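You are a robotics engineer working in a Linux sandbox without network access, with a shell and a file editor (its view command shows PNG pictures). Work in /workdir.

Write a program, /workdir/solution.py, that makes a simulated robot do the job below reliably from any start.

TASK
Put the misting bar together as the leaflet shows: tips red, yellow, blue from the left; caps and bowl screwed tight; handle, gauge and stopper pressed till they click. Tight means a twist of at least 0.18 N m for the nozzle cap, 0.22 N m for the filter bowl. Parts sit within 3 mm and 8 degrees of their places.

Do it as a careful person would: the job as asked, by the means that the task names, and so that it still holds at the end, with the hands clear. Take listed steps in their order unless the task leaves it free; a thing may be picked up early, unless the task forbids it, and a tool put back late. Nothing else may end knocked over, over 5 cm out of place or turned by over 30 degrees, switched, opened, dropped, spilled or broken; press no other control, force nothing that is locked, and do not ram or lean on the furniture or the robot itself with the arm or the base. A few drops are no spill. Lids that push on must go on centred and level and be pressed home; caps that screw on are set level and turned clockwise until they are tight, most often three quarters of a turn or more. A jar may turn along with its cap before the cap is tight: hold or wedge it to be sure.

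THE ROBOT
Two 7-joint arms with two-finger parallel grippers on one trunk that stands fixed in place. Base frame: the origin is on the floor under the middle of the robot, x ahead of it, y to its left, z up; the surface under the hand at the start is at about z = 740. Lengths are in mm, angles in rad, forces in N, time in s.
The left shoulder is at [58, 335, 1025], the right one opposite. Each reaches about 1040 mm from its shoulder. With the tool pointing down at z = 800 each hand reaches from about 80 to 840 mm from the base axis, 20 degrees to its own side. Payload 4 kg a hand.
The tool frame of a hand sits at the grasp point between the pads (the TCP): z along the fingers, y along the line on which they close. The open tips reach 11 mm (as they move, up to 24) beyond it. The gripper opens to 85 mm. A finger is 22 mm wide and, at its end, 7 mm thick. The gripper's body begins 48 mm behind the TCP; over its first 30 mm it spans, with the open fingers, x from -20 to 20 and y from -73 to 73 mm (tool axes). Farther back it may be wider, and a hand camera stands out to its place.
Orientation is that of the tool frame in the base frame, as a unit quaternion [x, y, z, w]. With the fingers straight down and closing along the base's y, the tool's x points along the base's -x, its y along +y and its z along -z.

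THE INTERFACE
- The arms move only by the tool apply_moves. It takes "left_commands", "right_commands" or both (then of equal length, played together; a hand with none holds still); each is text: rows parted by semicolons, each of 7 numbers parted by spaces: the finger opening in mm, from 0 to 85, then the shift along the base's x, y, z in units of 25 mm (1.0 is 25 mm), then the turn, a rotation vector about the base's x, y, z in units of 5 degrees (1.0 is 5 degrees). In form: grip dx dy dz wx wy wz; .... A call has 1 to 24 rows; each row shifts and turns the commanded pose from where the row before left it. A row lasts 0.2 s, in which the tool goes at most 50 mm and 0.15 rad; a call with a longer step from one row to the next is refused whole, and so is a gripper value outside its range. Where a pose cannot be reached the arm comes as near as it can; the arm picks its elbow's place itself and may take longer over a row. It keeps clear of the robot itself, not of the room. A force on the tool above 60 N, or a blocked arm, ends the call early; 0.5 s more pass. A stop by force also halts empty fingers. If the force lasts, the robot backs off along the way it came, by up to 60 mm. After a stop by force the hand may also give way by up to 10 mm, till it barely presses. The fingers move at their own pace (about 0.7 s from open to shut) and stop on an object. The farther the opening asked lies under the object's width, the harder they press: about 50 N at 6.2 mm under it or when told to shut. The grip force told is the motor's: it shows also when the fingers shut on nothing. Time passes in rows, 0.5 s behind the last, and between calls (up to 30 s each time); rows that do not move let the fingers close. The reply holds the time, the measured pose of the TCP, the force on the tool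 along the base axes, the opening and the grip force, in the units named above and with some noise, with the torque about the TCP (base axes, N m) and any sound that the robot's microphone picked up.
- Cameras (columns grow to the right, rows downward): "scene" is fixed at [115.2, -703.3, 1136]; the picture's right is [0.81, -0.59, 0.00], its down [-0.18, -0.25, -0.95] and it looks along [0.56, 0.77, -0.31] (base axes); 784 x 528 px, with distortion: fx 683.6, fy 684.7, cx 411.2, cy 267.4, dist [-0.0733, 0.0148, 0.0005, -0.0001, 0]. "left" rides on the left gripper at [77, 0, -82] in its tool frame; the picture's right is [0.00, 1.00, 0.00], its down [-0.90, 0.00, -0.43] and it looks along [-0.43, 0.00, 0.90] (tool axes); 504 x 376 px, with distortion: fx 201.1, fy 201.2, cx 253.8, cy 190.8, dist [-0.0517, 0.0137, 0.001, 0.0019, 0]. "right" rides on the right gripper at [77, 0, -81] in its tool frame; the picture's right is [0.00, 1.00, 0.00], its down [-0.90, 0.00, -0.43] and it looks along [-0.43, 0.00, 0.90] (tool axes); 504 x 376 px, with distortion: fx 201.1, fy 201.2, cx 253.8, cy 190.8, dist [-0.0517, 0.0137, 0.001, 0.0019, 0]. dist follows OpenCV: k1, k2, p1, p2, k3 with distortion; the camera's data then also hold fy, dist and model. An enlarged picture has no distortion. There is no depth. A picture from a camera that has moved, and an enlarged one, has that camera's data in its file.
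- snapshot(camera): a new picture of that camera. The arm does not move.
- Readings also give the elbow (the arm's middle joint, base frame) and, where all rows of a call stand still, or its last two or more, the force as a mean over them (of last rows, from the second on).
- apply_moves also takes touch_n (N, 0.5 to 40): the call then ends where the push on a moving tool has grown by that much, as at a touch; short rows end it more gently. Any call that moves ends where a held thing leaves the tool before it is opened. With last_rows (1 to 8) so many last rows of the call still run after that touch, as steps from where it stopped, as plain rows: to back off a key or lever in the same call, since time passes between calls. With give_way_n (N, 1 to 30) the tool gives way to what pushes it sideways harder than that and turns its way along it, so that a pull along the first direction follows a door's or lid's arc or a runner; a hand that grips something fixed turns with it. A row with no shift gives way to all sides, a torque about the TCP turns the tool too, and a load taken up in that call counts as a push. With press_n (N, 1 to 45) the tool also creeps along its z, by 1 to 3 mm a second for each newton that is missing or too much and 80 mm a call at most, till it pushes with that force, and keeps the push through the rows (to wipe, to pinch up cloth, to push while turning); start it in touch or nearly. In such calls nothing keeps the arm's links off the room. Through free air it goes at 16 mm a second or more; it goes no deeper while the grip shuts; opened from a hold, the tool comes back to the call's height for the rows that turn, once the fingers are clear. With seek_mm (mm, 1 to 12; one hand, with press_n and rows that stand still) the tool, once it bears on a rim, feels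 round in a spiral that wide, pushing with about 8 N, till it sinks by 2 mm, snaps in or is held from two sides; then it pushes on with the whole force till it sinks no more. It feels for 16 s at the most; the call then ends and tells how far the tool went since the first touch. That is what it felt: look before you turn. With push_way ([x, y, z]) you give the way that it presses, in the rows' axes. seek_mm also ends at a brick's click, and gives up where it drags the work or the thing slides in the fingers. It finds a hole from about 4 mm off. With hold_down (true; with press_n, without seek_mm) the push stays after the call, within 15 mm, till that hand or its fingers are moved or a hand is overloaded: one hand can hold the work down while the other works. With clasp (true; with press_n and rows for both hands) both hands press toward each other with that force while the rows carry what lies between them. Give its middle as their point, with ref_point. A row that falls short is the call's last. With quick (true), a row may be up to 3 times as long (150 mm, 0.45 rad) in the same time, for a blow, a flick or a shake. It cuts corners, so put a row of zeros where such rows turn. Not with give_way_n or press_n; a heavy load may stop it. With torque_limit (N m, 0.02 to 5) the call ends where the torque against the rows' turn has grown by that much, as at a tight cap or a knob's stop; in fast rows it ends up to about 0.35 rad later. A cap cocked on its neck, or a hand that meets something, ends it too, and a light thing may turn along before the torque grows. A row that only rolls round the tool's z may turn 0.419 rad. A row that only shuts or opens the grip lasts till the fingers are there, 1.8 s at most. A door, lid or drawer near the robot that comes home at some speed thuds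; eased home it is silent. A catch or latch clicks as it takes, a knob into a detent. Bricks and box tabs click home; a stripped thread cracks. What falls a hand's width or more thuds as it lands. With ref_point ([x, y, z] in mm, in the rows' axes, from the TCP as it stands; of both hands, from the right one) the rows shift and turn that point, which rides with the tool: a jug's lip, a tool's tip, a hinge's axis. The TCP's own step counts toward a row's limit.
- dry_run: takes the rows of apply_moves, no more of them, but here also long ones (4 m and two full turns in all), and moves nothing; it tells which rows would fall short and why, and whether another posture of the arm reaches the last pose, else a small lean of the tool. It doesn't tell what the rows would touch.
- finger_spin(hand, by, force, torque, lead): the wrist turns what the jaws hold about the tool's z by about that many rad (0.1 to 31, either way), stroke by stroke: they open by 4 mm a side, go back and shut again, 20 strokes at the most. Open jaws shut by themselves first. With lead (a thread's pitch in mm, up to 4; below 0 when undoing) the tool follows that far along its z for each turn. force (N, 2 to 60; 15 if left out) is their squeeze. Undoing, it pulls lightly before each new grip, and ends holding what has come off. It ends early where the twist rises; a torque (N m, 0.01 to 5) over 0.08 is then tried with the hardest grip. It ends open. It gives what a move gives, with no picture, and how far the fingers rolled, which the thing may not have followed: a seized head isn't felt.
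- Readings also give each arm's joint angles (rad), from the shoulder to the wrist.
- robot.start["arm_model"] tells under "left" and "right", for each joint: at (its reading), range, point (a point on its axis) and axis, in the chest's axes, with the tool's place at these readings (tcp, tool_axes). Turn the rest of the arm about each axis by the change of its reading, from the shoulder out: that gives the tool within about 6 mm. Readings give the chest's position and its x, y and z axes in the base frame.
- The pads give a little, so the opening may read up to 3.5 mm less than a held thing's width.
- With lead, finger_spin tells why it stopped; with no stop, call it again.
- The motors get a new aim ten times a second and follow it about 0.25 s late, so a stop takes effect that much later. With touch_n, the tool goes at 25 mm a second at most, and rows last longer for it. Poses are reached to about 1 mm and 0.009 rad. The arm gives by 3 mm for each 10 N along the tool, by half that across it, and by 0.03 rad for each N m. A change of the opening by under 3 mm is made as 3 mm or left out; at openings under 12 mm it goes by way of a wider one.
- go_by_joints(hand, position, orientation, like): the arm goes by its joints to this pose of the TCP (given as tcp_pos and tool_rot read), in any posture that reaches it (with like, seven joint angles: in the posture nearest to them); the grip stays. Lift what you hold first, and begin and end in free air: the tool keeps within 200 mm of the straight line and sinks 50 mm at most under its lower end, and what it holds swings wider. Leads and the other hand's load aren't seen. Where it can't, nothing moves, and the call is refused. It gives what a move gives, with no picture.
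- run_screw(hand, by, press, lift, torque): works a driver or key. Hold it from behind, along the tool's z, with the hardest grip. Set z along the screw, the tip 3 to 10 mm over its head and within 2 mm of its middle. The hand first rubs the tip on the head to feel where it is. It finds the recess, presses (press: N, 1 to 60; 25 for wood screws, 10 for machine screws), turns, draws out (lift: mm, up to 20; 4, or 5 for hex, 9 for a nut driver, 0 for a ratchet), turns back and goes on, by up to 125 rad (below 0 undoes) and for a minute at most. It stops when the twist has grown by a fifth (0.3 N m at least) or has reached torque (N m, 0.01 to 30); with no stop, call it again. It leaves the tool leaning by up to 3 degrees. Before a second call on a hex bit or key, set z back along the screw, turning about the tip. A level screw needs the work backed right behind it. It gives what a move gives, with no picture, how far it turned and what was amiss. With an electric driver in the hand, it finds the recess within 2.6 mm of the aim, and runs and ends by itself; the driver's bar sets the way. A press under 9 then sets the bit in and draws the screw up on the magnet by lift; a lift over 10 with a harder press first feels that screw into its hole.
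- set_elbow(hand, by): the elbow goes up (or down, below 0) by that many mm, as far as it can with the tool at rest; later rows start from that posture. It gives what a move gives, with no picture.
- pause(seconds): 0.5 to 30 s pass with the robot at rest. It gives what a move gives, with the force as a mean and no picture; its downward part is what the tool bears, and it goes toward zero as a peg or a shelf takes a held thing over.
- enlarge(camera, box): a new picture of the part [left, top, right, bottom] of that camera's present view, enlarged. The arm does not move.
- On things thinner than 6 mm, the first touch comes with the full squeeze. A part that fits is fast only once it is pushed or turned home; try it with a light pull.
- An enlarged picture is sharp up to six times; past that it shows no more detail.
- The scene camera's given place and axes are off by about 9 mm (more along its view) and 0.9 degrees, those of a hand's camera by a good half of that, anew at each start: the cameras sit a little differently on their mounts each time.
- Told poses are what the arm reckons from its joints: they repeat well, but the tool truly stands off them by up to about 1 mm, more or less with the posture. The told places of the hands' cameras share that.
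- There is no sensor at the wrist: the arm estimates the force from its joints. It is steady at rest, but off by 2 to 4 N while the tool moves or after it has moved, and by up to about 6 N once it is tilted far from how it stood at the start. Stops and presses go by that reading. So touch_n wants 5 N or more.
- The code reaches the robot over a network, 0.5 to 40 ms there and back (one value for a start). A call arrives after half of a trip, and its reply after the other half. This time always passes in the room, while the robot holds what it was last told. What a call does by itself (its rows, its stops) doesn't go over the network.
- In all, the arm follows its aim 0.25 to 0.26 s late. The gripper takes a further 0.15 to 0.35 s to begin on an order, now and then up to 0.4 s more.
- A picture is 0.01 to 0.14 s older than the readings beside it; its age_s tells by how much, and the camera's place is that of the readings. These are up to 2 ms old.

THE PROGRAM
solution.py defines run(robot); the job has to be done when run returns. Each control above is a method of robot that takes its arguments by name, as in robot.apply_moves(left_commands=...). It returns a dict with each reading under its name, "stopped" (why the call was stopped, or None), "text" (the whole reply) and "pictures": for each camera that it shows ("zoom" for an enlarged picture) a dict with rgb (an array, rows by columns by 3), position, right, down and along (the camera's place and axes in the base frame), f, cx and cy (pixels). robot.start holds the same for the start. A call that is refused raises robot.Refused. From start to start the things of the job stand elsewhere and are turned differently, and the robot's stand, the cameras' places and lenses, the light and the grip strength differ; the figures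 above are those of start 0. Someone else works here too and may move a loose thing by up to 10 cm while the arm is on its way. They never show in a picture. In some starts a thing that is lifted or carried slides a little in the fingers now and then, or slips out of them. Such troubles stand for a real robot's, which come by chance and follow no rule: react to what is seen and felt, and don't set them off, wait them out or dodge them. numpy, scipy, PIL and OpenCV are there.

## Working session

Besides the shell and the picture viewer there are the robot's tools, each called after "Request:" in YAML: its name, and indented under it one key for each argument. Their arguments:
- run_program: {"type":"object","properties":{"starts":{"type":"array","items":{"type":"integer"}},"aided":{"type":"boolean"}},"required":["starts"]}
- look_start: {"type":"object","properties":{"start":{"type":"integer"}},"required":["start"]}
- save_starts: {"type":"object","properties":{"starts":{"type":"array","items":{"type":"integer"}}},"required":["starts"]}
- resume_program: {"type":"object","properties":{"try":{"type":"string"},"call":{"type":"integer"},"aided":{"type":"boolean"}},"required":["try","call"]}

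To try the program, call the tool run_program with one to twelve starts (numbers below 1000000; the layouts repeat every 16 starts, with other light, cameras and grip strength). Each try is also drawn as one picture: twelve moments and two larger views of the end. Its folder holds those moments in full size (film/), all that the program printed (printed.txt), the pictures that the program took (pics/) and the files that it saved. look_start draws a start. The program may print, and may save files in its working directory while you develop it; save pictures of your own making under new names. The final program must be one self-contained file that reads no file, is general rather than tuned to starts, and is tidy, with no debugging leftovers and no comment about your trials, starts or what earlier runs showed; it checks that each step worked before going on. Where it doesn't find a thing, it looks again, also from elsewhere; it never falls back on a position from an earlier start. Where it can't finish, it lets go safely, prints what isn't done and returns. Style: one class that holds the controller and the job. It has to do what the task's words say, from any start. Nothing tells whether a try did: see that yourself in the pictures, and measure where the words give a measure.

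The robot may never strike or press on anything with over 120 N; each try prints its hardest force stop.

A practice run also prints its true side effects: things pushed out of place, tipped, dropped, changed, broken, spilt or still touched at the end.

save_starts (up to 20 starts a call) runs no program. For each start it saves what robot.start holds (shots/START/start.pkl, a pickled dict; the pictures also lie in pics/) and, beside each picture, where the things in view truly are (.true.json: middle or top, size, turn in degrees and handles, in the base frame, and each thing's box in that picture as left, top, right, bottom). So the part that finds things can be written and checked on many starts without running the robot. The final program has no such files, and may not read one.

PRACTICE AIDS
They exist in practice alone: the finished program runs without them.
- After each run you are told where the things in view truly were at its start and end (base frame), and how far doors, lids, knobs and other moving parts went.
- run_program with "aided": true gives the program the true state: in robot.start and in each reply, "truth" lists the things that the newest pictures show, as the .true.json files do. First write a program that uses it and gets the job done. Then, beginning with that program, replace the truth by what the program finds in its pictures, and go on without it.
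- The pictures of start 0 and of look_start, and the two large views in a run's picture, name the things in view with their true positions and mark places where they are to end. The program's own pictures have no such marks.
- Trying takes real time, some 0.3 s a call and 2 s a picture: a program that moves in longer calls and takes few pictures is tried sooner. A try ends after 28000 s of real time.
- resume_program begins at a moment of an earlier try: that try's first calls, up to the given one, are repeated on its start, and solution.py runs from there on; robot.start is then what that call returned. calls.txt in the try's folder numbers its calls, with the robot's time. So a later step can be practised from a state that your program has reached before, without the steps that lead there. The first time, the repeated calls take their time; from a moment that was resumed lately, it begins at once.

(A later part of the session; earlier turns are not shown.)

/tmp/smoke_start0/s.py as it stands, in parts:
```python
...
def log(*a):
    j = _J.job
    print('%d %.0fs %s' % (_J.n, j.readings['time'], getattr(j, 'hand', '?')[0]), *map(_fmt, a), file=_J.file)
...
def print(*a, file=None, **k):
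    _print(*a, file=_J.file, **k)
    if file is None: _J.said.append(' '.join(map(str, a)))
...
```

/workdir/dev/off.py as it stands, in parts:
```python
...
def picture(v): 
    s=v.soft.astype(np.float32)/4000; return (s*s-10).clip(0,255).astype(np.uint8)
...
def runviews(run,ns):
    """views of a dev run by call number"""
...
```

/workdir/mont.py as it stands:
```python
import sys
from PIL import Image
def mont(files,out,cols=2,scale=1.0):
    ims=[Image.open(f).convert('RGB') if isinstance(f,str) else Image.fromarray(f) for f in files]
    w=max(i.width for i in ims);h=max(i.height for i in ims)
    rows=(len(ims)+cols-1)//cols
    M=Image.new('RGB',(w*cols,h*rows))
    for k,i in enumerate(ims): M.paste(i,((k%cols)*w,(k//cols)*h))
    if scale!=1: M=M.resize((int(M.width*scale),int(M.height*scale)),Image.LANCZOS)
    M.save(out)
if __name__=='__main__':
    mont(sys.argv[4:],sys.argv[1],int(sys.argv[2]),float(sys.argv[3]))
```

```bash
cd /workdir && cat src/e_planning.py
```

```text
# ---------------------------------------------------------------- planning

BEARINGS = np.arange(0, 360, 15)
TURNS_ABOUT = pose(yawed(BEARINGS), np.zeros(3))
CAMERA = np.array([77.0, 0.0, -81.0])
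SHOULDERS = {hand: np.array([58.0, 335.0 * side, 1025.0]) for hand, side in SIDES.items()}
WRIST = 309.5  # how far the wrist lies behind the TCP
OPEN_BY, SQUEEZE, HOVER = 9.0, 4.0, 45.0
RING_RADIUS, RING_TILT = 20.3, 22.0
# A grip has the width that it holds, the openings for coming near, holding and letting go, and the depth
# by which the fingers feel on for what the part lies on.
BY_THE_WALL = Record(width=7.7, near=13.0, tight=0.0, loose=16.0, beyond=2.0)
FROM_INSIDE = Record(width=17.8, near=4.0, tight=22.0, loose=14.0, beyond=3.0)


def posture(hand, tool):
    """The arm's reach to the wrist, the wrist's bend and the hand's roll (0 to 360), with the elbow up and out."""
    way = tool.t - WRIST * tool.R[..., 2] - SHOULDERS[hand]
    reach = np.linalg.norm(way, axis=-1, keepdims=True)
    along = np.minimum((421 ** 2 - 314 ** 2 + reach ** 2) / (2 * reach), 420)
    up = unit(UP - way * way[..., 2:] / reach ** 2)
    out = 0.87 * up + 0.5 * SIDES[hand] * np.cross(up, way / reach)
    back = (unit((along / reach - 1) * way + np.sqrt(421 ** 2 - along ** 2) * out)[..., None] * tool.R).sum(-2)
    return reach[..., 0], angle(back, -UP), -SIDES[hand] * heading(back) % 360


def strain(hand, tool):
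    """A cost that grows toward the limits of the arm and is infinite past them."""
    reach, bend, roll = posture(hand, tool)
    across = -SIDES[hand] * (tool.t - WRIST * tool.R[..., 2])[..., 1]
    slant = angle(tool.R[..., 2], -UP)
    excess = np.stack([(reach - 670) / 60, (360 - reach) / 70, (bend - 92) / 24, (35 - bend) / 36,
                       (np.abs(roll - 180) - 130) / 42, (across - 50) / 400, (slant - 60) / 45]).clip(0)
    return np.where(excess.max(0) > 1, np.inf, 3 * (excess ** 2).sum(0) + (slant / 60) ** 2)


def margins(heights):
    """A height map grown by 1, 3, 6, 10 and 22 mm."""
    maps = [grown(heights, 1)]
    for radius in (2, 3, 4):
        maps.append(grown(maps[-1], radius))
    return maps + [cv2.dilate(maps[-1], np.ones((25, 25), np.uint8))]


def headroom(R, t, points, maps):
    """For each map and pose, the least height of the points over the map."""
    world = points.astype(np.float32) @ np.swapaxes(R, 1, 2).astype(np.float32) + t[:, None].astype(np.float32)
    index = np.ravel_multi_index(cells(world), MAP_SIZE)
    return np.array([(world[..., 2] - heights.take(index)).min(1) for heights in maps])


def crowding(tool, openings, maps, worth):
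    """A cost for each pose that grows as the gripper nears the mapped things; infinite where it would touch."""
    R, t = tool.R.reshape(-1, 3, 3), tool.t.reshape(-1, 3)
    cost = np.where(np.ravel(worth), 0.0, np.inf)
    fingers = finger_points(*openings)
    tests = ((fingers[::23], maps[:1], [0.3], [np.inf]), (BODY_POINTS, maps[2:], [4, 8, 18], [np.inf, 1.5, 0.7]),
             (fingers, maps[:4], [0.3, 0.6, 0.9, 1.4], [np.inf, 2.5, 1.0, 0.3]))
    for points, levels, needed, costs in tests:
        alive = np.flatnonzero(np.isfinite(cost))
        for first in range(0, len(alive), 200):
            some = alive[first:first + 200]
            cost[some] += np.where(headroom(R[some], t[some], points, levels).T < needed, costs, 0).sum(1)
    return cost.reshape(np.shape(worth))


def pad_places(shape, width, R, line):
    """Places of the tool, turned by R, at which its pads cover the line and nothing else of it meets the shape."""
    tip, depths, places = tip_reach(width), np.arange(-14.0, 22, 0.8), []
    gripper = Record(boxes=np.concatenate([finger_boxes(width + 1.2), BODY_BOXES[:1]]) + [(-1, 1), (0, 0), (-1, 1)],
                     section=None)
    for side in (0, -3.5, 3.5, -6.5, 6.5, -9, 9):
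        t = line.mean(0) - np.c_[side + 0 * depths, 0 * depths, tip - depths] @ R.T
        under = (line - t[:, None]) @ R
        covered = (np.abs(under[..., 0]) < 10.2) & (under[..., 2] < tip - 0.8)
        overlap, past = covered.sum(1), tip - np.where(covered, under[..., 2], tip).min(1)
        costs = 2.5 * (1 - np.minimum(overlap / min(len(line), 16), 1)) + 0.06 * abs(side) + 0.3 * (past < 4.5)
        good = np.flatnonzero((overlap >= 6) & (past > 2.6))
        good = good[~inside(gripper, (shape.few[:400] - t[good, None]) @ R).any(1)]
        if len(good):
            best = good[costs[good].argmin()]
            places += [(R, t[k], costs[k]) for k in {good[0], good[(good < best).sum() // 2], best}]
    return places


@lru_cache(None)
def grasps(name):
    """Each grip of a part with the tool's poses for it in the part's frame, by way and bearing, and their costs."""
    model, flips = KINDS[name], yawed([0, 180]) @ DOWN
    shape, lines = model.shape, []
    if name == "ring":
        over_middle = pose(DOWN[None, None], [[[0, 0, tip_reach(FROM_INSIDE.width) + 1.5]]])
        return [(FROM_INSIDE, compose(TURNS_ABOUT, over_middle), np.zeros((1, len(BEARINGS))))]
    for width, low, high, *bearing in model.grips:
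        turns = (yawed(sum(bearing)) @ tilted(np.arange(0, 181, 15))[:, None] @ flips).reshape(-1, 3, 3)
        lines.append((width, turns, np.outer(steps(low, high, min(1, (high - low) / 7)), UP), 1.5 * len(lines)))
    if model.round and shape.bounds[2, 1] < 60:
        by_its_ends = shape.middle + np.outer(np.linspace(-1, 1, 6), [0, 1, 0])
        lines.append((shape.bounds[2, 1], turn([np.pi / 2, 0, 0]) @ flips, by_its_ends, 2.5))
    result = []
    for width, turns, line, cost in lines:
        ways = [place for R in turns for place in pad_places(shape, width, R, line)]
        R, t, costs = (np.array(column)[:, None] for column in zip(*ways))
        grip = Record(width=width, near=width + OPEN_BY, tight=width - SQUEEZE, loose=width + OPEN_BY, beyond=0.0)
        allowed = np.where(model.round | (BEARINGS % 180 == 0), cost, np.inf)
        result.append((grip, compose(TURNS_ABOUT, pose(R, t)), costs + allowed))
    return result


@lru_cache(None)
def ring_pinches():
    """The ring's grasps by its wall; it swings in the fingers unless they stand about square to it."""
    lean, pitch, flip = lattice([-13, 0, 3, 5, 8, 13, 20], [-20, 0, 20], [90, -90]).T
    R = (tilted(lean) @ yawed(flip) @ tilted(pitch) @ DOWN)[:, None]
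    holds = pose(R, [RING_RADIUS, 0, 2] + (1 - tip_reach(BY_THE_WALL.width)) * R[..., 2])
    costs = (lean / 16) ** 2 + (pitch / 20) ** 2
    return [(BY_THE_WALL, compose(TURNS_ABOUT, holds), np.tile(costs[:, None], len(BEARINGS)))]


def askew(tool):
    """A cost where one finger stands higher than the other."""
    return np.where(np.abs(tool.R[..., 2, 1]) > 0.45, np.inf, 3 * np.abs(tool.R[..., 2, 1]))


def poor_sight(tool):
    """A cost where the camera would see what the hand holds from too low."""
    return 3 * (np.maximum(angle(tool.R @ CAMERA, UP) - 50, 0) / 30) ** 2


def pose_costs(tool, openings, maps, extra):
    """For each hand, the cost of each of these poses of the tool."""
    strains = {hand: strain(hand, tool) + extra for hand in HANDS}
    near = crowding(tool, openings, maps, np.isfinite(np.minimum(*strains.values())))
    return {hand: cost + near for hand, cost in strains.items()}


def visits(tools, opening, maps, extra=0.0):
    """Ways that lead to one of these poses of the tool, cheapest first."""
    costs = pose_costs(tools, [opening], maps, extra)
    return sorted((Record(cost=costs[hand][k], hand=hand, take=pose(tools.R[k], tools.t[k]), put=None)
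                   for hand in HANDS for k in np.flatnonzero(np.isfinite(costs[hand]))), key=lambda way: way.cost)


def transfers(part, targets, maps, grips=None):
    """Ways to take a part to one of the targets, cheapest first."""
    ways = []
    turns = np.where((BEARINGS[:, None] - BEARINGS) % KINDS[part.name].symmetry == 0, 0, np.inf)
    for grip, holds, costs in grips or grasps(part.name):
        take = compose(part, holds)
        taking = pose_costs(take, [grip.near], maps, costs + askew(take))
        usable = np.isfinite(np.minimum(*taking.values())).any(1, keepdims=True)
        for target in targets:
            put = compose(target, holds)
            putting = pose_costs(put, [max(grip.loose, grip.width), grip.width], maps,
                                 np.where(usable, askew(put) + poor_sight(put) + target.cost, np.inf))
            for hand in HANDS:
                roll = np.abs(posture(hand, take)[2][:, :, None] - posture(hand, put)[2][:, None]) / 300
                total = taking[hand][:, :, None] + putting[hand][:, None] + turns + roll
                ends, total = total.argmin(2), total.min(2)
                for way, start in zip(*np.unravel_index(np.argsort(total, None)[:150], total.shape)):
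                    if np.isfinite(total[way, start]):
                        ways.append(Record(cost=total[way, start], hand=hand, grip=grip, target=target,
                                           take=pose(take.R[way, start], take.t[way, start]),
                                           put=pose(put.R[way, ends[way, start]], put.t[way, ends[way, start]])))
    return sorted(ways, key=lambda way: way.cost)


def cheapest(ways):
    return min((way.cost for way in ways), default=np.inf)


def alike(a, b):
    """Whether two ways ask nearly the same of the arm."""
    return all(apart(p, q) < 45 for p, q in ((a.take, b.take), (a.put, b.put)) if p and q)


def between(a, b, count):
    """Poses in equal steps from a, which is left out, to b."""
    share = np.arange(1, count + 1)[:, None] / count
    return pose(turn(share * twist(b.R @ a.R.T)) @ a.R, a.t + share * (b.t - a.t))


def swing_and_yaw(R):
    swing = unit(np.cross(-UP, R[:, 2])) * np.radians(angle(-UP, R[:, 2]))
    return swing, heading(turn(-swing) @ -R[:, 0])


def raised(hand, tool, level):
    """The tool lifted to a level, and drawn in as far as the arm would be overstretched there."""
    high = shifted(tool, max(level - tool.t[2], 0) * UP)
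    excess = max(posture(hand, high)[0] - max(posture(hand, tool)[0] - 1, 715), 0) * (level > tool.t[2])
    return shifted(high, 1.1 * excess * unit((SHOULDERS[hand] - tool.t) * [1, 1, 0]))


def route(hand, start, goal, roll, points, heights, other_way=False):
    """Poses from start to goal: up, across with the points clear of the map, and down.

    The hand turns the way that keeps its roll within range, or else the other way round.
    """
    (swing, yaw), (last_swing, last_yaw) = swing_and_yaw(start.R), swing_and_yaw(goal.R)

    def crossing(spin, level, count):
        share = np.linspace(0, 1, count + 1)
        ends = raised(hand, start, level).t, raised(hand, goal, level).t
        return pose(turn(swing + np.outer(share, last_swing - swing)) @ yawed(yaw + share * spin) @ DOWN,
                    ends[0] + np.outer(share, ends[1] - ends[0]))

    spin = wrapped(last_yaw - yaw)
    rolls = np.unwrap(np.r_[roll, posture(hand, crossing(spin, 900, 24))[2]], period=360)
    spin += 360 * SIDES[hand] * np.floor(rolls[-1] / 360)
    if other_way:
        spin -= 360 * np.sign(spin)
    for level in (0, 840, 870, 900, 940, 980, 1030, 1080, 1130):
        path = crossing(spin, level, 60)
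        if headroom(path.R, path.t, points, [heights]).min() > 14:
            break
    path = crossing(spin, level, int(abs(spin) / 60 + np.linalg.norm(last_swing - swing) + 1))
    return [pose(R, t) for R, t in zip(path.R, path.t)] + [goal]


def row(opening, a, b):
    """The row of a move that takes the tool from pose a to pose b."""
    numbers = np.r_[opening, (b.t - a.t) / 25, np.degrees(twist(b.R @ a.R.T)) / 5]
    return " ".join(f"{number:.4f}" for number in numbers)


def short_steps(start, path, stride):
    """The path cut into steps that a row can take."""
    poses = [start]
    for goal in path:
        spin = twist(goal.R @ poses[-1].R.T)
        length = np.linalg.norm(goal.t - poses[-1].t)
        fine = between(poses[-1], goal, int(np.ceil(max(length / stride, np.linalg.norm(spin) / 0.145, 0.1))))
        if length > 0.05 or np.linalg.norm(spin) > 0.001:
            poses += [pose(R, t) for R, t in zip(fine.R, fine.t)]
    return poses


def vantage(point, R, distance):
    """The pose of the tool, turned by R, from which its camera sees a point well clear of the fingers."""
    return pose(R, point - R @ (CAMERA + distance * unit([-0.36, 0, 1])))


def vantages(point, distance, maps, earlier):
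    """Ways to a clear view of a point that is unlike the earlier views."""
    swings = [np.zeros(3)] + [np.radians(slant) * yawed(way)[:, 0]
                              for slant in (18, 36, 54) for way in range(0, 360, 30)]
    tools = vantage(point, (turn(swings)[:, None] @ yawed(BEARINGS[::2]) @ DOWN).reshape(-1, 3, 3), distance)
    ways = unit(tools.t + tools.R @ CAMERA - point)
    lines = point + ways[:, None] * SIGHT_STEPS[8:]
    hidden = (lines[..., 2] < maps[1][cells(lines)] + 5).any(1)
    alike = sum(np.exp(-(angle(ways, view.eye - point) / 30) ** 2) for view in earlier)
    return visits(tools, 85, maps, 4 * hidden + 4 * alike + (angle(ways, UP) / 50) ** 2)


def free_spot(heights):
    """A place on the open table that both hands reach well."""
    room = cv2.distanceTransform((heights < TABLE + 1).astype(np.uint8), cv2.DIST_L2, 3)
    spots = lattice(np.arange(400.0, 640, 10), np.arange(-300.0, 301, 10), [TABLE])
    return spots[(np.minimum(room[cells(spots)], 85) - np.linalg.norm(spots[:, :2] - [500, 0], axis=1) / 7).argmax()]


def as_target(thing, entry=0.0, base=None, cost=0.0):
    """A pose to put a part in: entry is how far it slides into its place, base the thing that takes it."""
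    return Record(**{**vars(thing), "entry": entry, "base": base, "cost": cost})


def seat_of(bar, name, place):
    model, base = KINDS[name], station(bar, place)
    seat = make(name, model.shape, bar.R @ yawed(90 * (name == "handle")), base.t + model.seat * UP)
    return as_target(seat, model.mouth - model.seat, base)


def aim_at(seat):
    """Where a part is let go of: the ring drops from the top of the thread, the others are set right in."""
    return as_target(shifted(seat, seat.entry * UP), 0.0, seat.base) if seat.name == "ring" else seat


def lay_bys(name, heights):
    """Poses in which a part can be put down on the open table; under the ring there is room for the fingers."""
    spot, level = free_spot(heights), TABLE + 4 * (name == "ring")
    turns = [np.eye(3)] + [yawed(yaw) @ tilted(tilt) for tilt in KINDS[name].rests if 45 < tilt < 135
                           for yaw in (180, 135, 225, 90, 270)]
    return [as_target(resting(name, R, spot, level), cost=2.0 + 2 * (R[2, 2] > 0.9 and len(turns) > 1)) for R in turns]


def detours(part, seat, maps):
    """Ways to put a part down so that it can be taken afresh; their costs include the way on to the seat."""
    stops = lay_bys(part.name, maps[0])
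    for stop in stops:
        stop.cost += cheapest(transfers(stop, [seat], maps))
    return transfers(part, [stop for stop in stops if np.isfinite(stop.cost)], maps)


def landing(tool, load, target):
    """The pose of the tool, nearest to the given one, that puts its load in the target pose."""
    R, symmetry = tool.R @ load.R, KINDS[load.name].symmetry
    R = turn(unit(np.cross(R[:, 2], target.R[:, 2])) * np.radians(angle(R[:, 2], target.R[:, 2]))) @ R
    spin = heading(R[:, 0] @ target.R)
    return compose(pose(target.R @ yawed(round(spin / symmetry) * symmetry), target.t), inverse(load))


def hover(tool, part=None, entry=0.0):
    """The pose over the tool's at which the fingers, or the foot of their load, are well clear of a part's place."""
    top = placed(part, part.shape.few)[:, 2].max() if part else 0
    return shifted(tool, max(HOVER + entry, top + 45 - tool.t[2]) * UP)


def is_level(ring):
    return abs(ring.R[2, 2]) > 0.98


def is_on_post(ring):
    return is_level(ring) and TABLE + 32 < middle(ring)[2] < TABLE + 40


def ring_presses(ring, maps):
    """Ways to press one side of the ring off its post with the closed fingers, so that the other can be pinched."""
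    ways, slants, stops = [], np.arange(-18, 25, 6.0), lay_bys("ring", maps[0])
    for bearing in BEARINGS:
        tipped = make("ring", ring.shape, yawed(bearing + 180) @ tilted(-RING_TILT),
                      ring.t + yawed(bearing) @ [4, 0, -1.8])
        onward = min(cheapest(transfers(tipped, stops, maps, ring_pinches())), 30)
        R = yawed(bearing) @ tilted(-slants)
        tips = ring.t + yawed(bearing) @ [22.5, 0, 3.5] + 11 * R[:, :, 0] + tip_reach(0) * R[:, :, 2]
        for flip in yawed([0, 180]):
            for way in visits(pose(R @ flip @ DOWN, tips), 0, maps, onward + ((slants - 9) / 25) ** 2):
                way.take, way.outcome = shifted(way.take, -7 * UP), tipped
                ways.append(way)
    return sorted(ways, key=lambda way: way.cost)


STEPS = ([("strainer", f"nozzle {k}") for k in (1, 2, 3)]
         + [("red tip", "nozzle 1"), ("yellow tip", "nozzle 2"), ("blue tip", "nozzle 3")]
         + [("cap", f"nozzle {k}") for k in (1, 2, 3)]
         + [("ring", "filter"), ("cartridge", "filter"), ("bowl", "filter")]
         + [("handle", "valve"), ("gauge", "gauge"), ("stopper", "drain")])
# The least twist of the screwed parts in N m, and the opening at which the pads slip at about twice that.
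THREADS = {"cap": (0.18, 0.0), "bowl": (0.22, 41.0)}
THREAD_DEPTH, THREAD_TURN = 6.0, 1100.0
# The height over their foot at which the parts that click in are pressed.
CLICKS = {"handle": 15.3, "gauge": 42.0, "stopper": 32.0}
FASTENED = (*THREADS, *CLICKS)
```

```bash
cd /workdir && grep -n -i "ring\b\|post\|holder" src/b_models.py | cut -c1-220; sed -n '/=== STEP ring/,/=== STEP handle/p' runs/022_start3207/log.txt | grep -v ' dry \|way .* None' | sed 's/ \+/ /g; s/\[ /[/g' | cut -c1-200 | tail -32; cat dev/off.py | head -60
```

```text
6:    A grip is (width, from height, to height) and, on a part that isn't round, the bearing of the hand; rests
31:    "ring": kind(solid([(19.35, 1), (20.35, 0), (23.3, 0), (24.3, 1), (24.3, 3), (23.3, 4), (20.35, 4), (19.35, 3)],
607 746s l way left 4.59 failed False 2 ([700. 149.2 804.1] sl16@55 yaw150) ([479.4 -58.8 769.4] sl5@-150 yaw120)
611 756s l confirm <ring [694.3 137.9 774.3] t21 h-120 s0.70 |err[-0.7 -0.1 0.3] t21 y-10> <ring [695.3 137.7 774.7] t21 h-120 s0.84 |err[0.3 -0.3 0.7] t21 y-10>
612 759s l sink 0.66 [0.6 -1.4 2.7]
613 760s l ! apply_moves stopped in row 1 (left hand): the held thing left the tool; the commanded pose is now the [] ([700.9 148.4 804. ] sl16@52 yaw150)
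613 760s l gripped True 7.70 0.0 31.4 [0. -0.7 -0.4]
ring for filter: the fingers didn't get hold of it
634 772s l found nearby [<ring [690.4 133.2 774.7] t20 h-120 s0.69 |err[-0.6 0.2 0.7] t21 y-17>]
635 772s l way left 3.76 failed False 2 ([701.5 142.1 804.6] sl13@59 yaw135) ([483.6 -70. 769.2] sl8@180 yaw90)
639 781s l confirm <ring [690.4 133.2 774.7] t20 h-120 s0.69 |err[-0.6 0.2 0.7] t21 y-17> <ring [690.8 132.5 774.9] t20 h-120 s0.87 |err[-0.2 -0.5 0.9] t21 y-17>
640 784s l sink 1.10 [-1.9 -1.4 1.1]
641 786s l gripped True 7.70 0.0 30.8 [0.1 -0.5 -0.8]
ring for filter: the fingers didn't get hold of it
662 796s l found nearby [<ring [691.6 133.1 774.1] t19 h-179 s0.72 |err[-0.4 0.1 0.1] t20 y-16>]
663 796s l way left 3.91 failed False 2 ([703.6 144.8 804. ] sl6@67 yaw138) ([466.6 -45.3 768.9] sl13@-105 yaw165)
666 800s l confirm <ring [691.6 133.1 774.1] t19 h-179 s0.72 |err[-0.4 0.1 0.1] t20 y-16> <ring [691.7 132.7 774.5] t20 h-179 s0.84 |err[-0.3 -0.3 0.5] t20 y-16>
667 804s l sink 0.46 [-0.1 -2.4 2. ]
668 805s l gripped True 7.70 0.0 31.8 [0.4 -0.5 -0.6]
ring for filter: the fingers didn't get hold of it
689 815s l found nearby [<ring [691.4 129. 774.1] t19 h-150 s0.72 |err[-0.6 -0. 0.1] t20 y-10>]
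690 815s l way left 3.94 failed False 2 ([680.2 145.8 801.8] sl13@20 yaw15) ([466.6 -45.3 768.9] sl13@-105 yaw-15)
693 822s l confirm <ring [691.4 129. 774.1] t19 h-150 s0.72 |err[-0.6 -0. 0.1] t20 y-10> <ring [691.2 128.8 774.4] t20 h-150 s0.86 |err[-0.8 -0.2 0.4] t20 y-10>
694 826s l sink 0.67 [-0.1 -1.8 2.1]
695 827s l gripped True 7.70 0.0 29.6 [0.4 -0.3 1.5]
ring for filter: the fingers didn't get hold of it
716 840s l found nearby [<ring [694.8 128.4 774. ] t19 h-120 s0.71 |err[-0.2 0.4 0. ] t20 y-4>]
717 840s l way left 4.24 failed False 2 ([692. 145.5 803.7] sl8@46 yaw0) ([466.6 -45.3 768.9] sl13@-105 yaw-15)
720 844s l confirm <ring [694.8 128.4 774. ] t19 h-120 s0.71 |err[-0.2 0.4 0. ] t20 y-4> <ring [694.8 128.4 774.3] t20 h-120 s0.86 |err[-0.2 0.4 0.3] t20 y-4>
721 848s l sink 0.19 [-0.5 -2.2 1.6]
722 849s l ! apply_moves stopped in row 1 (left hand): the force on the tool passed its limit at 60 N (the readings [] ([692.6 146.2 804.7] sl8@46 yaw0)
722 849s l gripped True 7.70 0.0 29.5 [0.8 1. 0.6]
ring for filter: the fingers didn't get hold of it
725 853s l === STEP handle valve real 1768 cpu 89
import sys,pickle,glob,time
sys.path.insert(0,'/workdir')
from mont import mont
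import numpy as np, cv2
np.set_printoptions(precision=2,suppress=True,linewidth=170)
exec(''.join(open(f).read() for f in sorted(glob.glob('/workdir/src/*.py'))))
def oldviews(run,ids=None,M=None):
    ps=[pickle.load(open(f,'rb')) for f in sorted(glob.glob(f'/workdir/runs/{run}/p*.pkl'))]
    G={h:white_balance([p for p in ps if p['cam']==h and p['f']<300][1]['rgb']) for h in HANDS}; vs=[]; T={}
    for i,p in enumerate(ps):
        for t in p.get('truth') or []: T[t['name'],tuple(t['centre'])]=t
        if p['cam']=='scene' or ids is not None and i not in ids: continue
        v=read_picture(p,G[p['cam']]); v.hand=p['cam']; v.rgb=p['rgb']; v.tool=Record(R=p['R'],t=p['tcp']); v.blockers=np.concatenate([finger_boxes(85),BODY_BOXES[:1]])+[-2,2]; v.n=i
        if M: remount(v,M[v.hand])
        vs.append(v)
    return vs,list(T.values())
def picture(v): 
    s=v.soft.astype(np.float32)/4000; return (s*s-10).clip(0,255).astype(np.uint8)
def draw(v,things,scale=1,heights=None,col=(0,255,0),gain=1,label=False):
    im=cv2.resize(cv2.convertScaleAbs(picture(v),alpha=gain),None,fx=scale,fy=scale,interpolation=cv2.INTER_CUBIC)
    for t in things:
        X=placed(t,outline(t.shape,(v.eye-t.t)@t.R,400)[:,:3]); X=X[visible(v,X,heights)]
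        for u in (project(v,X)+.5)*scale-.5: cv2.circle(im,(int(u[0]*16),int(u[1]*16)),9,col,-1,cv2.LINE_AA,4)
        if label and len(X): u=project(v,X).max(0)*scale; cv2.putText(im,'%s %.2f'%(t.name[:6],t.score),(int(u[0])-20,int(u[1])+10),0,.4,(255,0,255))
    return im
def crop(v,things,c,mm=70,px=280,**kw):
    s=px/mm/pixels_per_mm(v,c); im=draw(v,things,s,**kw); u=(project(v,c)*s).astype(int); return np.pad(im,((px,px),(px,px),(0,0)))[u[1]+px//2:u[1]+px*3//2,u[0]+px//2:u[0]+px*3//2]
SURVEYS=['008_start%d'%s for s in range(113,117)]+['009_start%d'%s for s in range(117,123)]
M0={'right':np.r_[5.47,.57,-4.5,np.radians([.43,.24,-1.06])],'left':np.r_[.45,1.43,0,np.radians([.21,.46,-.5])]}
TN={'strainer':'nozzle strainer','cap':'nozzle cap','ring':'sealing ring','cartridge':'filter cartridge','bowl':'filter bowl','handle':'valve handle','stopper':'drain stopper','gauge':'pressure gauge'}
def tname(n): return TN.get(n,n.replace(' tip',' spray tip'))
def compare(parts,T):
    out=[]
    for p in parts:
        c=[t for t in T if t['name']==tname(p.name)]
        if not c: out.append('%s?%.2f'%(p.name,p.score)); continue
        t=min(c,key=lambda t:np.linalg.norm(t['centre']-middle(p))); e=middle(p)-t['centre']; da=angle(p.R[:,2],UP)-t['tilt']
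        bad=np.linalg.norm(e)>7 or abs(da)>10
        out.append(('!!%s %.2f e%s tilt %.0f/%.0f'%(p.name,p.score,e.round(),angle(p.R[:,2],UP),t['tilt'])) if bad else '%s %.2f'%(p.name[:4],p.score))
    for n,k in KINDS.items():
        m=k.count-sum(p.name==n for p in parts)
        if m: out.append('!!MISSING %s'%n)
    return ', '.join(out)
def world(run):
    bar,M=pickle.load(open('v/cal.pkl','rb'))[run]; vs,T=oldviews(run,None,M)
    th=[make(n,SURROUNDINGS[n][0],R,t) for n,R,t in pickle.load(open('v/sur.pkl','rb'))[run]]
    return bar,vs,T,th,height_map(bar,th)
import json,os
from PIL import Image
def runviews(run,ns):
    """views of a dev run by call number"""
    d='/workdir/runs/'+run; metas=pickle.load(open(d+'/metas.pkl','rb')); js=[(f,json.load(open(f))) for f in sorted(glob.glob(d+'/pics/*.json'))]; out=[]
    for n in ns:
        k=[i for i,m in enumerate(metas) if m['n']==n][0]; m=metas[k]; p=dict(m['pic'])
        same=lambda j,p:np.allclose(j['position'],p['position'],atol=.06) and abs(j['f']-p['f'])<.2 and abs(j['cx']-p['cx'])<.2 and abs(j['cy']-p['cy'])<.2 and abs(j.get('age_s',0)-p.get('age_s',0))<1e-3
        f=[f for f,j in js if same(j,p)][0]; p['rgb']=np.array(Image.open(f[:-4]+'png').convert('RGB'))
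        v=read_picture(p,m['gains']); v.hand,v.tool,v.blockers,v.truth,v.load,v.n,v.rgb,v.file=m['hand'],m['tool'],m['blockers'],m['truth'],m['load'],n,p['rgb'],f; remount(v,m['mount']); out.append(v)
    return out
def state(run,n=None):
    import gzip
```

```bash
cd /workdir && sed -n 60,90p dev/off.py; sed -n 45,100p src/b_models.py; cat mont.py | head -20; cat > t39.py <<'EOF'
exec(open('dev/off.py').read())
vs=runviews('022_start3207',[381,391,419,445,474,500])
ims=[cv2.resize(picture(v),None,fx=.8,fy=.8) for v in vs]
Image.fromarray(np.vstack([np.hstack(ims[:3]),np.hstack(ims[3:])])).save('v/a.png')
EOF
python3 t39.py
```

```text
    import gzip
    fs=sorted(glob.glob('/workdir/runs/'+run+'/state*.gz')); f=[f for f in fs if n is None or int(f[-11:-7])<=n][-1]
    st=Record(**pickle.load(gzip.open(f))); st.ground=st.ground.astype(np.float32)/20
    def heavy(n,R,t,l): p=make(n,KINDS[n].shape,R,t); p.leaning=l; return p
    st.loose=[heavy(*t) for t in st.loose]; st.fitted={k:heavy(*t) for k,t in st.fitted.items()}; return st
def true_part(v,name,near=None):
    T=[t for t in v.truth if t['name']==tname(name)]
    t=T[0] if near is None else min(T,key=lambda t:np.linalg.norm(np.array(t['centre'])-near))
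    R=yawed(t['yaw']-90)@tilted(t['tilt']) if t['tilt']>45 else np.eye(3); s=KINDS[name].shape
    return make(name,s,R,np.array(t['centre'])-R@s.middle)
def rings(v,p,L,s):
    im=cv2.resize(v.rgb,None,fx=s,fy=s,interpolation=cv2.INTER_CUBIC); a=np.radians(np.arange(0,360,15))
    for (r,z),col in zip(L,[(255,0,0),(0,255,0),(255,255,0),(255,0,255),(0,255,255)]*3):
        for u in (project(v,placed(p,np.c_[r*np.cos(a),r*np.sin(a),z+0*a]))+.5)*s-.5: cv2.circle(im,(int(u[0]*16),int(u[1]*16)),16,col,-1,cv2.LINE_AA,4)
    return im
    "gauge": kind(solid([(0, 0), (3.2, 0), (4.65, 2.8), (4.65, 24.8, 0), (21, 24.8), (21, 42), (18.9, 42), (0, 42)],
                        gap=1.8, colour="pale", tinted=(25, 43)),
                  [(41.2, 25, 42)], (0, 180, 57), seat=49, mouth=64.3, symmetry=360),
}

# Hue and half width of each colour, in degrees.
HUES = {"red": (2, 16), "orange": (23, 12), "brass": (41, 15), "yellow": (50, 14), "green": (125, 45),
        "blue": (218, 28)}


def port(radius, flat, bore, top, wall, colour=None):
    """The top of a tube that stands on the bar."""
    return solid([(bore, top - wall, 0), (radius, top - wall, 0), (radius, top - 1), (radius - 1, top), (flat, top),
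                  (bore, top - 1)], colour=colour, tinted=(top - 1, top + 1))


def rod(radius, start, end):
    return solid([(0, start), (radius, start), (radius, end), (0, end)], gap=50)


# The bar's frame: the origin on the table under the drain, y along the bar toward the filter.
NOZZLE = port(11, 7, 6, 66, 9)
STATIONS = {
    "drain": (0.0, port(8.45, 5.1, 4.1, 64.3, 2.5, "blue")),
    "nozzle 3": (60.0, NOZZLE),
    "nozzle 2": (135.5, NOZZLE),
    "nozzle 1": (211.0, NOZZLE),
    "gauge": (284.0, port(8.45, 6.15, 5.1, 64.3, 2.5, "blue")),
    "valve": (351.0, solid(blocks=[[(-4.45, 4.45), (-2.74, 2.74), (53.5, 60.2)],
                                   [(-2.84, 2.84), (-1.21, 1.21), (60.2, 63.5)]], gap=0.6)),
    "filter": (426.0, solid([(0, 20), (24.9, 20, 0), (24.9, 55.7), (19.2, 55.7, 0), (19.2, 66.5), (17.7, 68),
                             (5.8, 68, 0), (5.8, 82), (3.7, 85.5), (0, 85.5)], gap=1.5)),
}
PORT_HEIGHT, PIPE_HEIGHT = 64.0, 30.5
PIPES = [rod(12, -16, 426), rod(9, 426, 490)] + [rod(14, s - 16, s + 16) for s in (0, 60, 135.5, 211, 284)]
VALVE_BODY = solid([(0, 20), (16, 20), (16, 47), (11, 53.5), (0, 53.5)], gap=50)
BOARD = solid(blocks=[[(-40, 40), (-23, 487), (0, 12)]] + [[(-16, 16), (s - 6, s + 6), (12, 36)]
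                                                            for s in (30, 173.3, 317.5)], gap=50)
WHITE_TRAY = solid(blocks=[[(-50.3, 50.3), (-110.2, 110.2), (0, 23)]], gap=4, colour="pale")
BLUE_TRAY = solid([(0, 23), (20.5, 23, 0), (20.5, 34, 0), (17.3, 34, 0), (17.3, 36, 0), (0, 36)],
                  [[(-35, 35), (-173, 37), (0, 23)]], gap=4, colour="blue")
LEAFLET = solid(blocks=[[(0, 0.5), (-210.5, 210.5), (0, 299)]], gap=8, colour="pale")
LEAFLET_STAND = solid(blocks=[[(140, 250), (-210, 210), (263, 264)]], gap=99)
# Shape, lean and range of distances behind the bar.
SURROUNDINGS = {"white tray": (WHITE_TRAY, 0, (70, 220)), "blue tray": (BLUE_TRAY, 0, (60, 210)),
                "leaflet": (LEAFLET, 28, (200, 390))}


import sys
from PIL import Image
def mont(files,out,cols=2,scale=1.0):
    ims=[Image.open(f).convert('RGB') if isinstance(f,str) else Image.fromarray(f) for f in files]
    w=max(i.width for i in ims);h=max(i.height for i in ims)
    rows=(len(ims)+cols-1)//cols
    M=Image.new('RGB',(w*cols,h*rows))
    for k,i in enumerate(ims): M.paste(i,((k%cols)*w,(k//cols)*h))
    if scale!=1: M=M.resize((int(M.width*scale),int(M.height*scale)),Image.LANCZOS)
    M.save(out)
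if __name__=='__main__':
    mont(sys.argv[4:],sys.argv[1],int(sys.argv[2]),float(sys.argv[3]))
```

View /workdir/v/a.png

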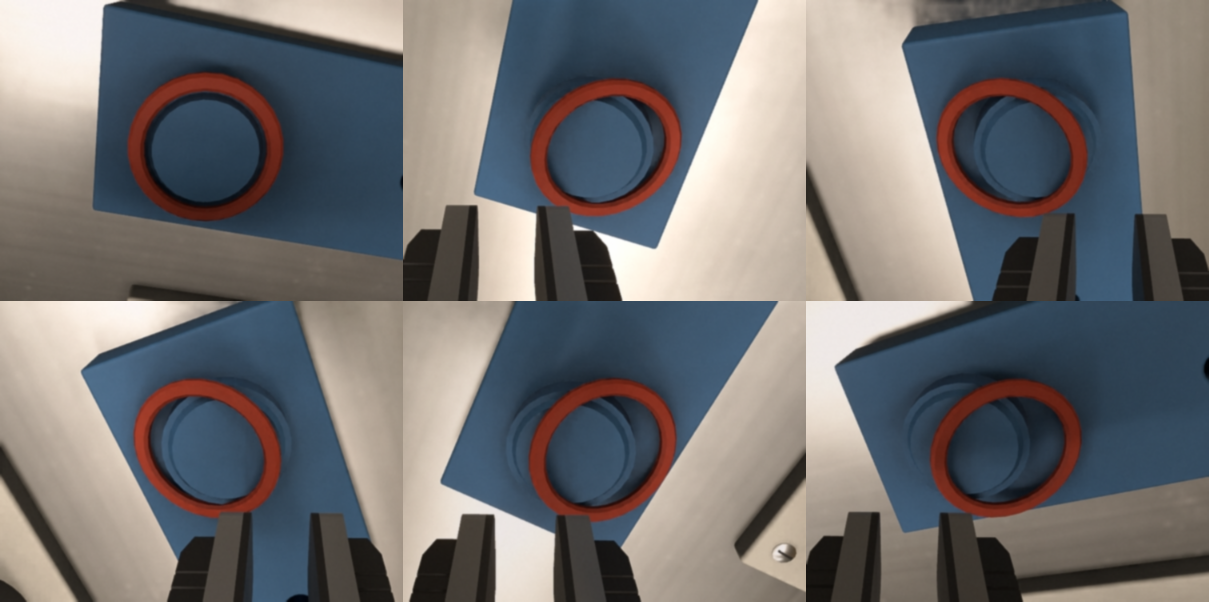

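```bash
cd /workdir && cat > t40.py <<'EOF'
import glob,re
for f in sorted(glob.glob('runs/01[6-9]*/log.txt')+glob.glob('runs/02*/log.txt')):
    L=open(f).read().split('\n')
    for i,l in enumerate(L):
        if 'gripped' in l and ' 7.70 ' in l:
            w=[x for x in L[max(i-9,0):i] if ' way ' in x][-1]; s=[x for x in L[i-4:i] if ' sink ' in x]; c=[x for x in L[i-6:i] if ' confirm ' in x]
            e=re.findall(r'err\[(.*?)\] t(\d+)',c[-1])[-1] if c else ''
            nxt=' '.join(L[i+1:i+4]); out='NOHOLD' if "didn't get" in nxt else 'SLIP' if 'slipped' in nxt else 'ok'
            print(f[5:18],l.split()[0],re.search(r'way (\w)\w+ ([\d.]+)',w).groups(),re.search(r'(sl\d+@-?\d+ yaw-?\d+)',w).group(1),'sink',s[-1].split('sink')[1].split()[0] if s else '',' '.join(l.split('7.70')[1].split()),' '.join(e[0].split()) if e else '',e[1] if e else '',out)
EOF
python3 t40.py | tr -d "'(),"; grep -n "def tip_reach" -A12 src/*.py;  grep -n "def finger_boxes" -A16 src/*.py
```

```text
016_start1600 104 l 2.28 sl12@-1 yaw-91 sink -0.96 0.0 37.0 [-0.6 0.3 0.6] -0.9 0.3 0.5 22 NOHOLD
016_start1600 132 l 1.77 sl12@6 yaw-84 sink -0.47 7.0 44.9 [ 0.2 -1.4 0.9] -1.4 -0.2 0.2 20 ok
016_start1602 103 r 2.28 sl18@37 yaw-53 sink -0.80 4.8 38.8 [-0. 1.4 2.7] -2.3 -0.2 0.7 20 ok
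016_start1603 104 l 2.22 sl12@-28 yaw-118 sink -0.37 6.7 43.3 [ 0.7 -0.2 1.2] -0.1 0.4 1.6 22 ok
016_start1603 143 l 5.95 sl0@-2 yaw-90 sink 4.41 16.8 0.0 [1.5 0.1 4.4] 0.1 0. 1.2 49 NOHOLD
016_start1603 172 l 5.96 sl0@178 yaw-89 sink 4.64 16.3 0.0 [ 0.9 -0. 4.6] -0.2 -0.2 1. 49 NOHOLD
016_start1603 201 l 5.97 sl0@-0 yaw-89 sink 4.64 17.3 0.0 [ 0.4 -0.7 4.6] -0. -0.1 1.1 49 NOHOLD
016_start1603 230 l 5.88 sl0@0 yaw-90 sink 4.95 17.3 0.1 [ 0.8 -0.2 5. ] 0.1 -0.1 0.9 49 NOHOLD
016_start1603 259 l 5.84 sl0@180 yaw-90 sink 4.60 17.3 0.1 [ 1.5 -0.2 4.6] 0.3 0.1 0.9 49 NOHOLD
016_start1603 288 l 5.81 sl0@180 yaw-90 sink 4.77 16.8 0.0 [ 1.2 -0.3 4.8] 0.3 -0.1 0.8 49 NOHOLD
016_start1607 104 l 2.22 sl12@1 yaw91 sink 0.13 0.0 39.0 [-0.1 0.3 0.1] -0.1 -0.6 1.2 22 NOHOLD
016_start1607 131 l 2.13 sl12@20 yaw110 sink 1.11 0.0 39.1 [-0.3 0.7 -0.3] -0.3 -1.3 0.5 20 NOHOLD
016_start1607 218 l 1.92 sl6@1 yaw-89 sink 0.44 0.0 37.7 [-0.3 -0. 0.6] -0.2 0.3 2. 32 NOHOLD
016_start1607 248 l 8.72 sl0@164 yaw93 sink 4.23 17.1 1.2 [ 0.1 -0. 4.2] -0. 0.2 -0.3 53 NOHOLD
016_start1607 278 l 9.16 sl0@-173 yaw93 sink 3.65 16.5 0.8 [0.3 0.1 3.6] -0.2 0.4 0.1 53 NOHOLD
016_start1607 308 l 9.55 sl0@-177 yaw93 sink 3.49 16.8 0.0 [1.2 0.4 3.5] 0.6 -0.6 -0.1 54 NOHOLD
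016_start1607 338 l 10.17 sl0@-8 yaw93 sink 3.24 16.8 0.1 [0.3 0.4 3.2] -0. 0.2 0.2 55 NOHOLD
016_start1609 102 l 2.27 sl12@-10 yaw-100 sink -0.43 4.8 45.1 [0.4 0.8 1.5] -1.5 1.1 -0.6 20 ok
src/a_geometry.py:212:def tip_reach(opening):
src/a_geometry.py-213-    """How far the finger tips stand beyond the TCP."""
src/a_geometry.py-214-    return np.sqrt(57.5 ** 2 - (opening / 2 - 5.5) ** 2) - 33
src/a_geometry.py-215-
src/a_geometry.py-216-
src/a_geometry.py-217-def finger_boxes(opening):
src/a_geometry.py-218-    """Pad, finger back, knuckle and outer link of both fingers, in the tool frame."""
src/a_geometry.py-219-    y, z = opening / 2, tip_reach(opening)
src/a_geometry.py-220-    one = np.array([[(-11, 11), (y, y + 7), (z - 38, z)],
src/a_geometry.py-221-                    [(-7.5, 7.5), (y + 7, y + 14), (z - 38, z - 5)],
src/a_geometry.py-222-                    [(-19, 19), (np.clip(10, y - 6, y), y + 30), (-56, z - 37)],
src/a_geometry.py-223-                    [(-14, 14), (y + 30, y / 2 + 52), (-56, z - 50)]])
src/a_geometry.py-224-    other = one.copy()
src/a_geometry.py:217:def finger_boxes(opening):
src/a_geometry.py-218-    """Pad, finger back, knuckle and outer link of both fingers, in the tool frame."""
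src/a_geometry.py-219-    y, z = opening / 2, tip_reach(opening)
src/a_geometry.py-220-    one = np.array([[(-11, 11), (y, y + 7), (z - 38, z)],
src/a_geometry.py-221-                    [(-7.5, 7.5), (y + 7, y + 14), (z - 38, z - 5)],
src/a_geometry.py-222-                    [(-19, 19), (np.clip(10, y - 6, y), y + 30), (-56, z - 37)],
src/a_geometry.py-223-                    [(-14, 14), (y + 30, y / 2 + 52), (-56, z - 50)]])
src/a_geometry.py-224-    other = one.copy()
src/a_geometry.py-225-    other[:, 1] = -one[:, 1, ::-1]
src/a_geometry.py-226-    return np.concatenate([one, other])
src/a_geometry.py-227-
src/a_geometry.py-228-
src/a_geometry.py-229-BODY_BOXES = np.array([[(-20, 20), (-68, 68), (-100, -56)], [(-62, 40), (-42, 42), (-150, -76)],
src/a_geometry.py-230-                       [(40, 106), (-25, 25), (-125, -70)], [(-47, 82), (-47, 47), (-190, -146)],
src/a_geometry.py-231-                       [(-50, 50), (-50, 50), (-355, -190)]], float)
src/a_geometry.py-232-BODY_POINTS = np.concatenate([box_skin(box, 14) for box in BODY_BOXES])
src/a_geometry.py-233-Traceback (most recent call last):
  File "/workdir/t40.py", line 9, in <module>
    print(f[5:18],l.split()[0],re.search(r'way (\w)\w+ ([\d.]+)',w).groups(),re.search(r'(sl\d+@-?\d+ yaw-?\d+)',w).group(1),'sink',s[-1].split('sink')[1].split()[0] if s else '',' '.join(l.split('7.70')[1].split()),' '.join(e[0].split()) if e else '',e[1] if e else '',out)
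                               ^^^^^^^^^^^^^^^^^^^^^^^^^^^^^^^^^^^^^^^^^^^
AttributeError: 'NoneType' object has no attribute 'groups'
```

```bash
cd /workdir && sed -i "s/if ' way ' in x\]/if re.search(' way (left|right)',x)]/; s/01\[6-9\]/01[7-9]/" t40.py && python3 t40.py | tr -d "'()," | grep -v 022_start3207; grep -h "gripped True 2[0-9]\|gripped True 13.1" runs/022_start3207/log.txt runs/022_start3209/log.txt | cut -c1-60 | sed -n '1p;4p;7p;10p'; grep -h twists runs/022_start3207/log.txt | head -2
```

```text
149 142s r gripped True 13.10 12.7 16.7 [0.2 0.1 0.6]
152 160s r gripped True 13.10 12.8 17.3 [ 0.1 -0.9  0.9]
476 711s l gripped True 26.70 27.2 18.1 [ 0.  -0.2 -0.4]
242 290s r twists [0.38, 0.15, 0.33, 0.38, 0.35, 0.41] 38.6
249 298s r twists [-0.04, -0.11, -0.01, 0.02, 0.12, 0.05] 0.0Traceback (most recent call last):
  File "/workdir/t40.py", line 9, in <module>
    print(f[5:18],l.split()[0],re.search(r'way (\w)\w+ ([\d.]+)',w).groups(),re.search(r'(sl\d+@-?\d+ yaw-?\d+)',w).group(1),'sink',s[-1].split('sink')[1].split()[0] if s else '',' '.join(l.split('7.70')[1].split()),' '.join(e[0].split()) if e else '',e[1] if e else '',out)
                               ^^^^^^^^^^^^^^^^^^^^^^^^^^^^^^^^^^^^^^^^^^^
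AttributeError: 'NoneType' object has no attribute 'groups'
```

```bash
cd /workdir && sed -i 's/(\[\\d.\]+)/\\s*([-\\d.]+)/' t40.py && python3 t40.py 2>&1| tr -d "'()," | grep -v 022_start3207; grep -m2 " way " runs/017*/log.txt | head -3 | cut -c1-150
```

```text
017_start1600 104 l -2.61 sl18@-86 yaw-176 sink 2.14 7.7 46.1 [-0.4 -0.2 0.4] -0.9 0.2 0.3 20 ok
017_start1602 108 r 0.36 sl12@31 yaw121 sink 2.31 8.0 41.8 [0.2 0.6 0. ] 0.1 -1.1 0. 20 ok
017_start1607 110 l -2.07 sl12@36 yaw126 sink 2.05 7.5 49.0 [ 0.2 -0.9 -0.4] 0.5 -0.6 0.6 20 ok
017_start1612 105 l 0.38 sl18@-34 yaw56 sink 1.91 7.3 48.3 [ 0. 0.8 -1.1] -0.5 0.9 -0.3 23 ok
018_start1600 104 l -2.16 sl13@-62 yaw-152 sink 1.14 8.0 45.9 [ 0.1 0.5 -1.4] -0.8 1.2 0.8 21 ok
018_start1605 105 l -2.07 sl12@75 yaw165 sink 1.93 8.0 43.1 [-0.1 -0.2 -0.6] 1.6 0.2 0.2 20 ok
018_start1615 104 l 4.69 sl12@-20 yaw70 sink 2.07 7.6 36.3 [-0. -0.8 -0.4] -1.1 0.4 -0.5 18 ok
018_start1615 141 l -0.71 sl16@-28 yaw62 sink 1.51 8.0 36.8 [ 0.1 0.5 -0.8] -0.3 0.1 0.6 21 SLIP
019_start3200 511 l 3.70 sl13@-90 yaw180 sink 1.05 8.1 44.6 [-0.1 0.5 -1.4] -0.6 -1.9 0.1 20 ok
019_start3201 479 l 3.77 sl8@33 yaw150 sink -0.03 8.1 42.2 [-0.1 -0.3 -2.3] 0.6 -1. -0. 20 ok
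019_start3202 442 r 5.21 sl17@13 yaw-74 sink 0.46 7.8 40.6 [ 0.7 0.2 -2.2] 0.6 -0.5 0.6 22 ok
019_start3204 496 l 3.69 sl14@-88 yaw178 sink 0.55 7.6 45.9 [ 0. -0.4 -1.3] 0.2 -0.9 0.8 22 ok
019_start3208 449 l 3.46 sl14@53 yaw150 sink -0.23 8.1 45.8 [ 0.5 0.4 -1.9] 0. -0.4 1.3 21 ok
019_start3213 421 l 3.80 sl8@56 yaw121 sink 0.34 7.6 36.8 [-0.2 -0.7 -1.8] -0.8 -0.2 -0.1 20 ok
019_start3214 593 l 3.42 sl13@-15 yaw74 sink -0.42 7.7 48.0 [-0.7 0.4 -2.2] -0.7 1.8 0.9 21 SLIP
019_start3214 621 l 3.87 sl8@145 yaw89 sink -0.49 7.7 47.7 [-0.7 0.1 -2.2] -0.9 1. 0.7 20 SLIP
019_start3215 389 l 6.56 sl14@1 yaw-77 sink 0.60 7.7 42.2 [-0.1 0.3 -1.2] 0.4 0.9 0.2 22 ok
021_start3203 467 l 3.55 sl15@-32 yaw61 sink -0.39 7.6 39.6 [-0.4 0.3 -2.4] 0.2 -0.4 -0.2 23 ok
021_start3230 420 l 3.52 sl15@-69 yaw-164 sink -0.68 8.0 46.5 [ 0.5 -0.4 -2.8] -0.1 0.4 -0.1 22 ok
022_start3205 384 l 3.87 sl9@-56 yaw-151 sink 0.58 7.8 51.3 [-0.2 -0.1 -1.4] 0.3 0.7 -0.2 21 SLIP
022_start3206 426 l 3.42 sl13@-20 yaw73 sink 0.65 8.0 45.8 [-0.3 0.4 -1.8] 0.3 0. 0.5 21 ok
022_start3209 446 l 3.81 sl15@44 yaw148 sink 0.69 8.0 45.8 [-0.4 0.7 -2. ] 0.4 -0.4 0.5 22 ok
022_start3210 449 l 3.42 sl13@29 yaw120 sink 0.08 7.9 44.2 [-0.3 -0.2 -1.6] -0.4 0.5 0.4 20 ok
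022_start3211 399 l 3.56 sl10@-79 yaw-165 sink 0.41 7.6 49.7 [ 0. -0.3 -1.5] 0.5 -0.3 -0.4 18 ok
022_start3212 395 l 9.46 sl17@-7 yaw89 sink 0.54 7.7 36.8 [-0.2 -0.1 -2.3] -0.4 -0.2 0.4 22 ok
022_start3224 392 l 3.74 sl13@-97 yaw179 sink -0.24 0.0 33.5 [-0. -0.7 -0.9] 0.7 0.1 0.3 20 NOHOLD
022_start3224 419 l 3.86 sl8@-94 yaw179 sink 0.22 7.5 41.9 [ 0.4 -0.1 -1.6] -0.6 -0.6 -0. 21 ok
runs/017_start1600/log.txt:89 72s l way left -1.61 failed 0 ([697.1 413.4 795.6] sl6@105 yaw105) None
runs/017_start1600/log.txt:99 84s l way left -2.61 failed 0 ([706.6 377.5 803. ] sl18@-86 yaw-176) None
runs/017_start1602/log.txt:88 52s r way right 0.54 failed 0 ([719.9 -14.7 791.9] sl12@30 yaw-150) None
```

```bash
cd /workdir && ls runs | cut -c1-3 | uniq | tr '\n' ' '; ls *.md notes* 2>/dev/null; for f in runs/01[0-5]*/log.txt; do sed -n '/=== STEP ring/,/=== STEP cart/p' $f | grep -A2 gripped | sed 's/ \+/ /g; s/\[ /[/g' | cut -c1-170 | head -7 | sed "s|^|${f:5:13} |"; done | head -40; grep -h -A1 " 17.80 " runs/01[89]*/log.txt runs/02*/log.txt | grep -v "^--" | cut -c1-70 | grep -v " load " | cut -d' ' -f4- | tr '\n' ';' | sed 's/gripped True 17.80//g'
```

```text
002 003 005 006 007 008 009 010 011 012 013 014 015 016 017 018 019 020 021 022  22.4 0.1 [-0.3 -0.5 -2. ]; 21.6 0.1 [-0.1 -0.7 -2. ]; 22.0 0.1 [-0.   0.2 -2.1]; 22.1 0.1 [-0.3  0.5 -1. ]; 22.0 0.0 [ 0.4 -0.5 -2. ]; 21.8 0.0 [ 0.3 -0.2 -1.9]; 21.6 0.1 [ 0.5 -0.3 -2. ]; 22.3 0.1 [ 0.5 -0.9 -2.1]; 21.6 0.0 [ 0.5  0.1 -1.8]; 22.4 0.1 [ 0.5 -0.2 -1.5]; 21.9 0.0 [ 0.3 -0.6 -2.2]; 21.6 0.0 [ 0.2 -0.2 -1.9]; 21.8 0.1 [-0.5 -0.2 -2.3]; 21.7 0.0 [ 0.5 -0.2 -2. ]; 22.5 0.1 [ 0.2 -0.5 -1.2]; 21.6 0.0 [-0.3  0.1 -1.5]; 22.3 0.0 [-0.6 -0.3 -2.2]; 22.3 0.1 [-0.2  0.9 -2.2]; 21.6 0.1 [-0.1  0.3 -2.2]; 21.5 0.0 [-0.1 -0.  -2.6];
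```

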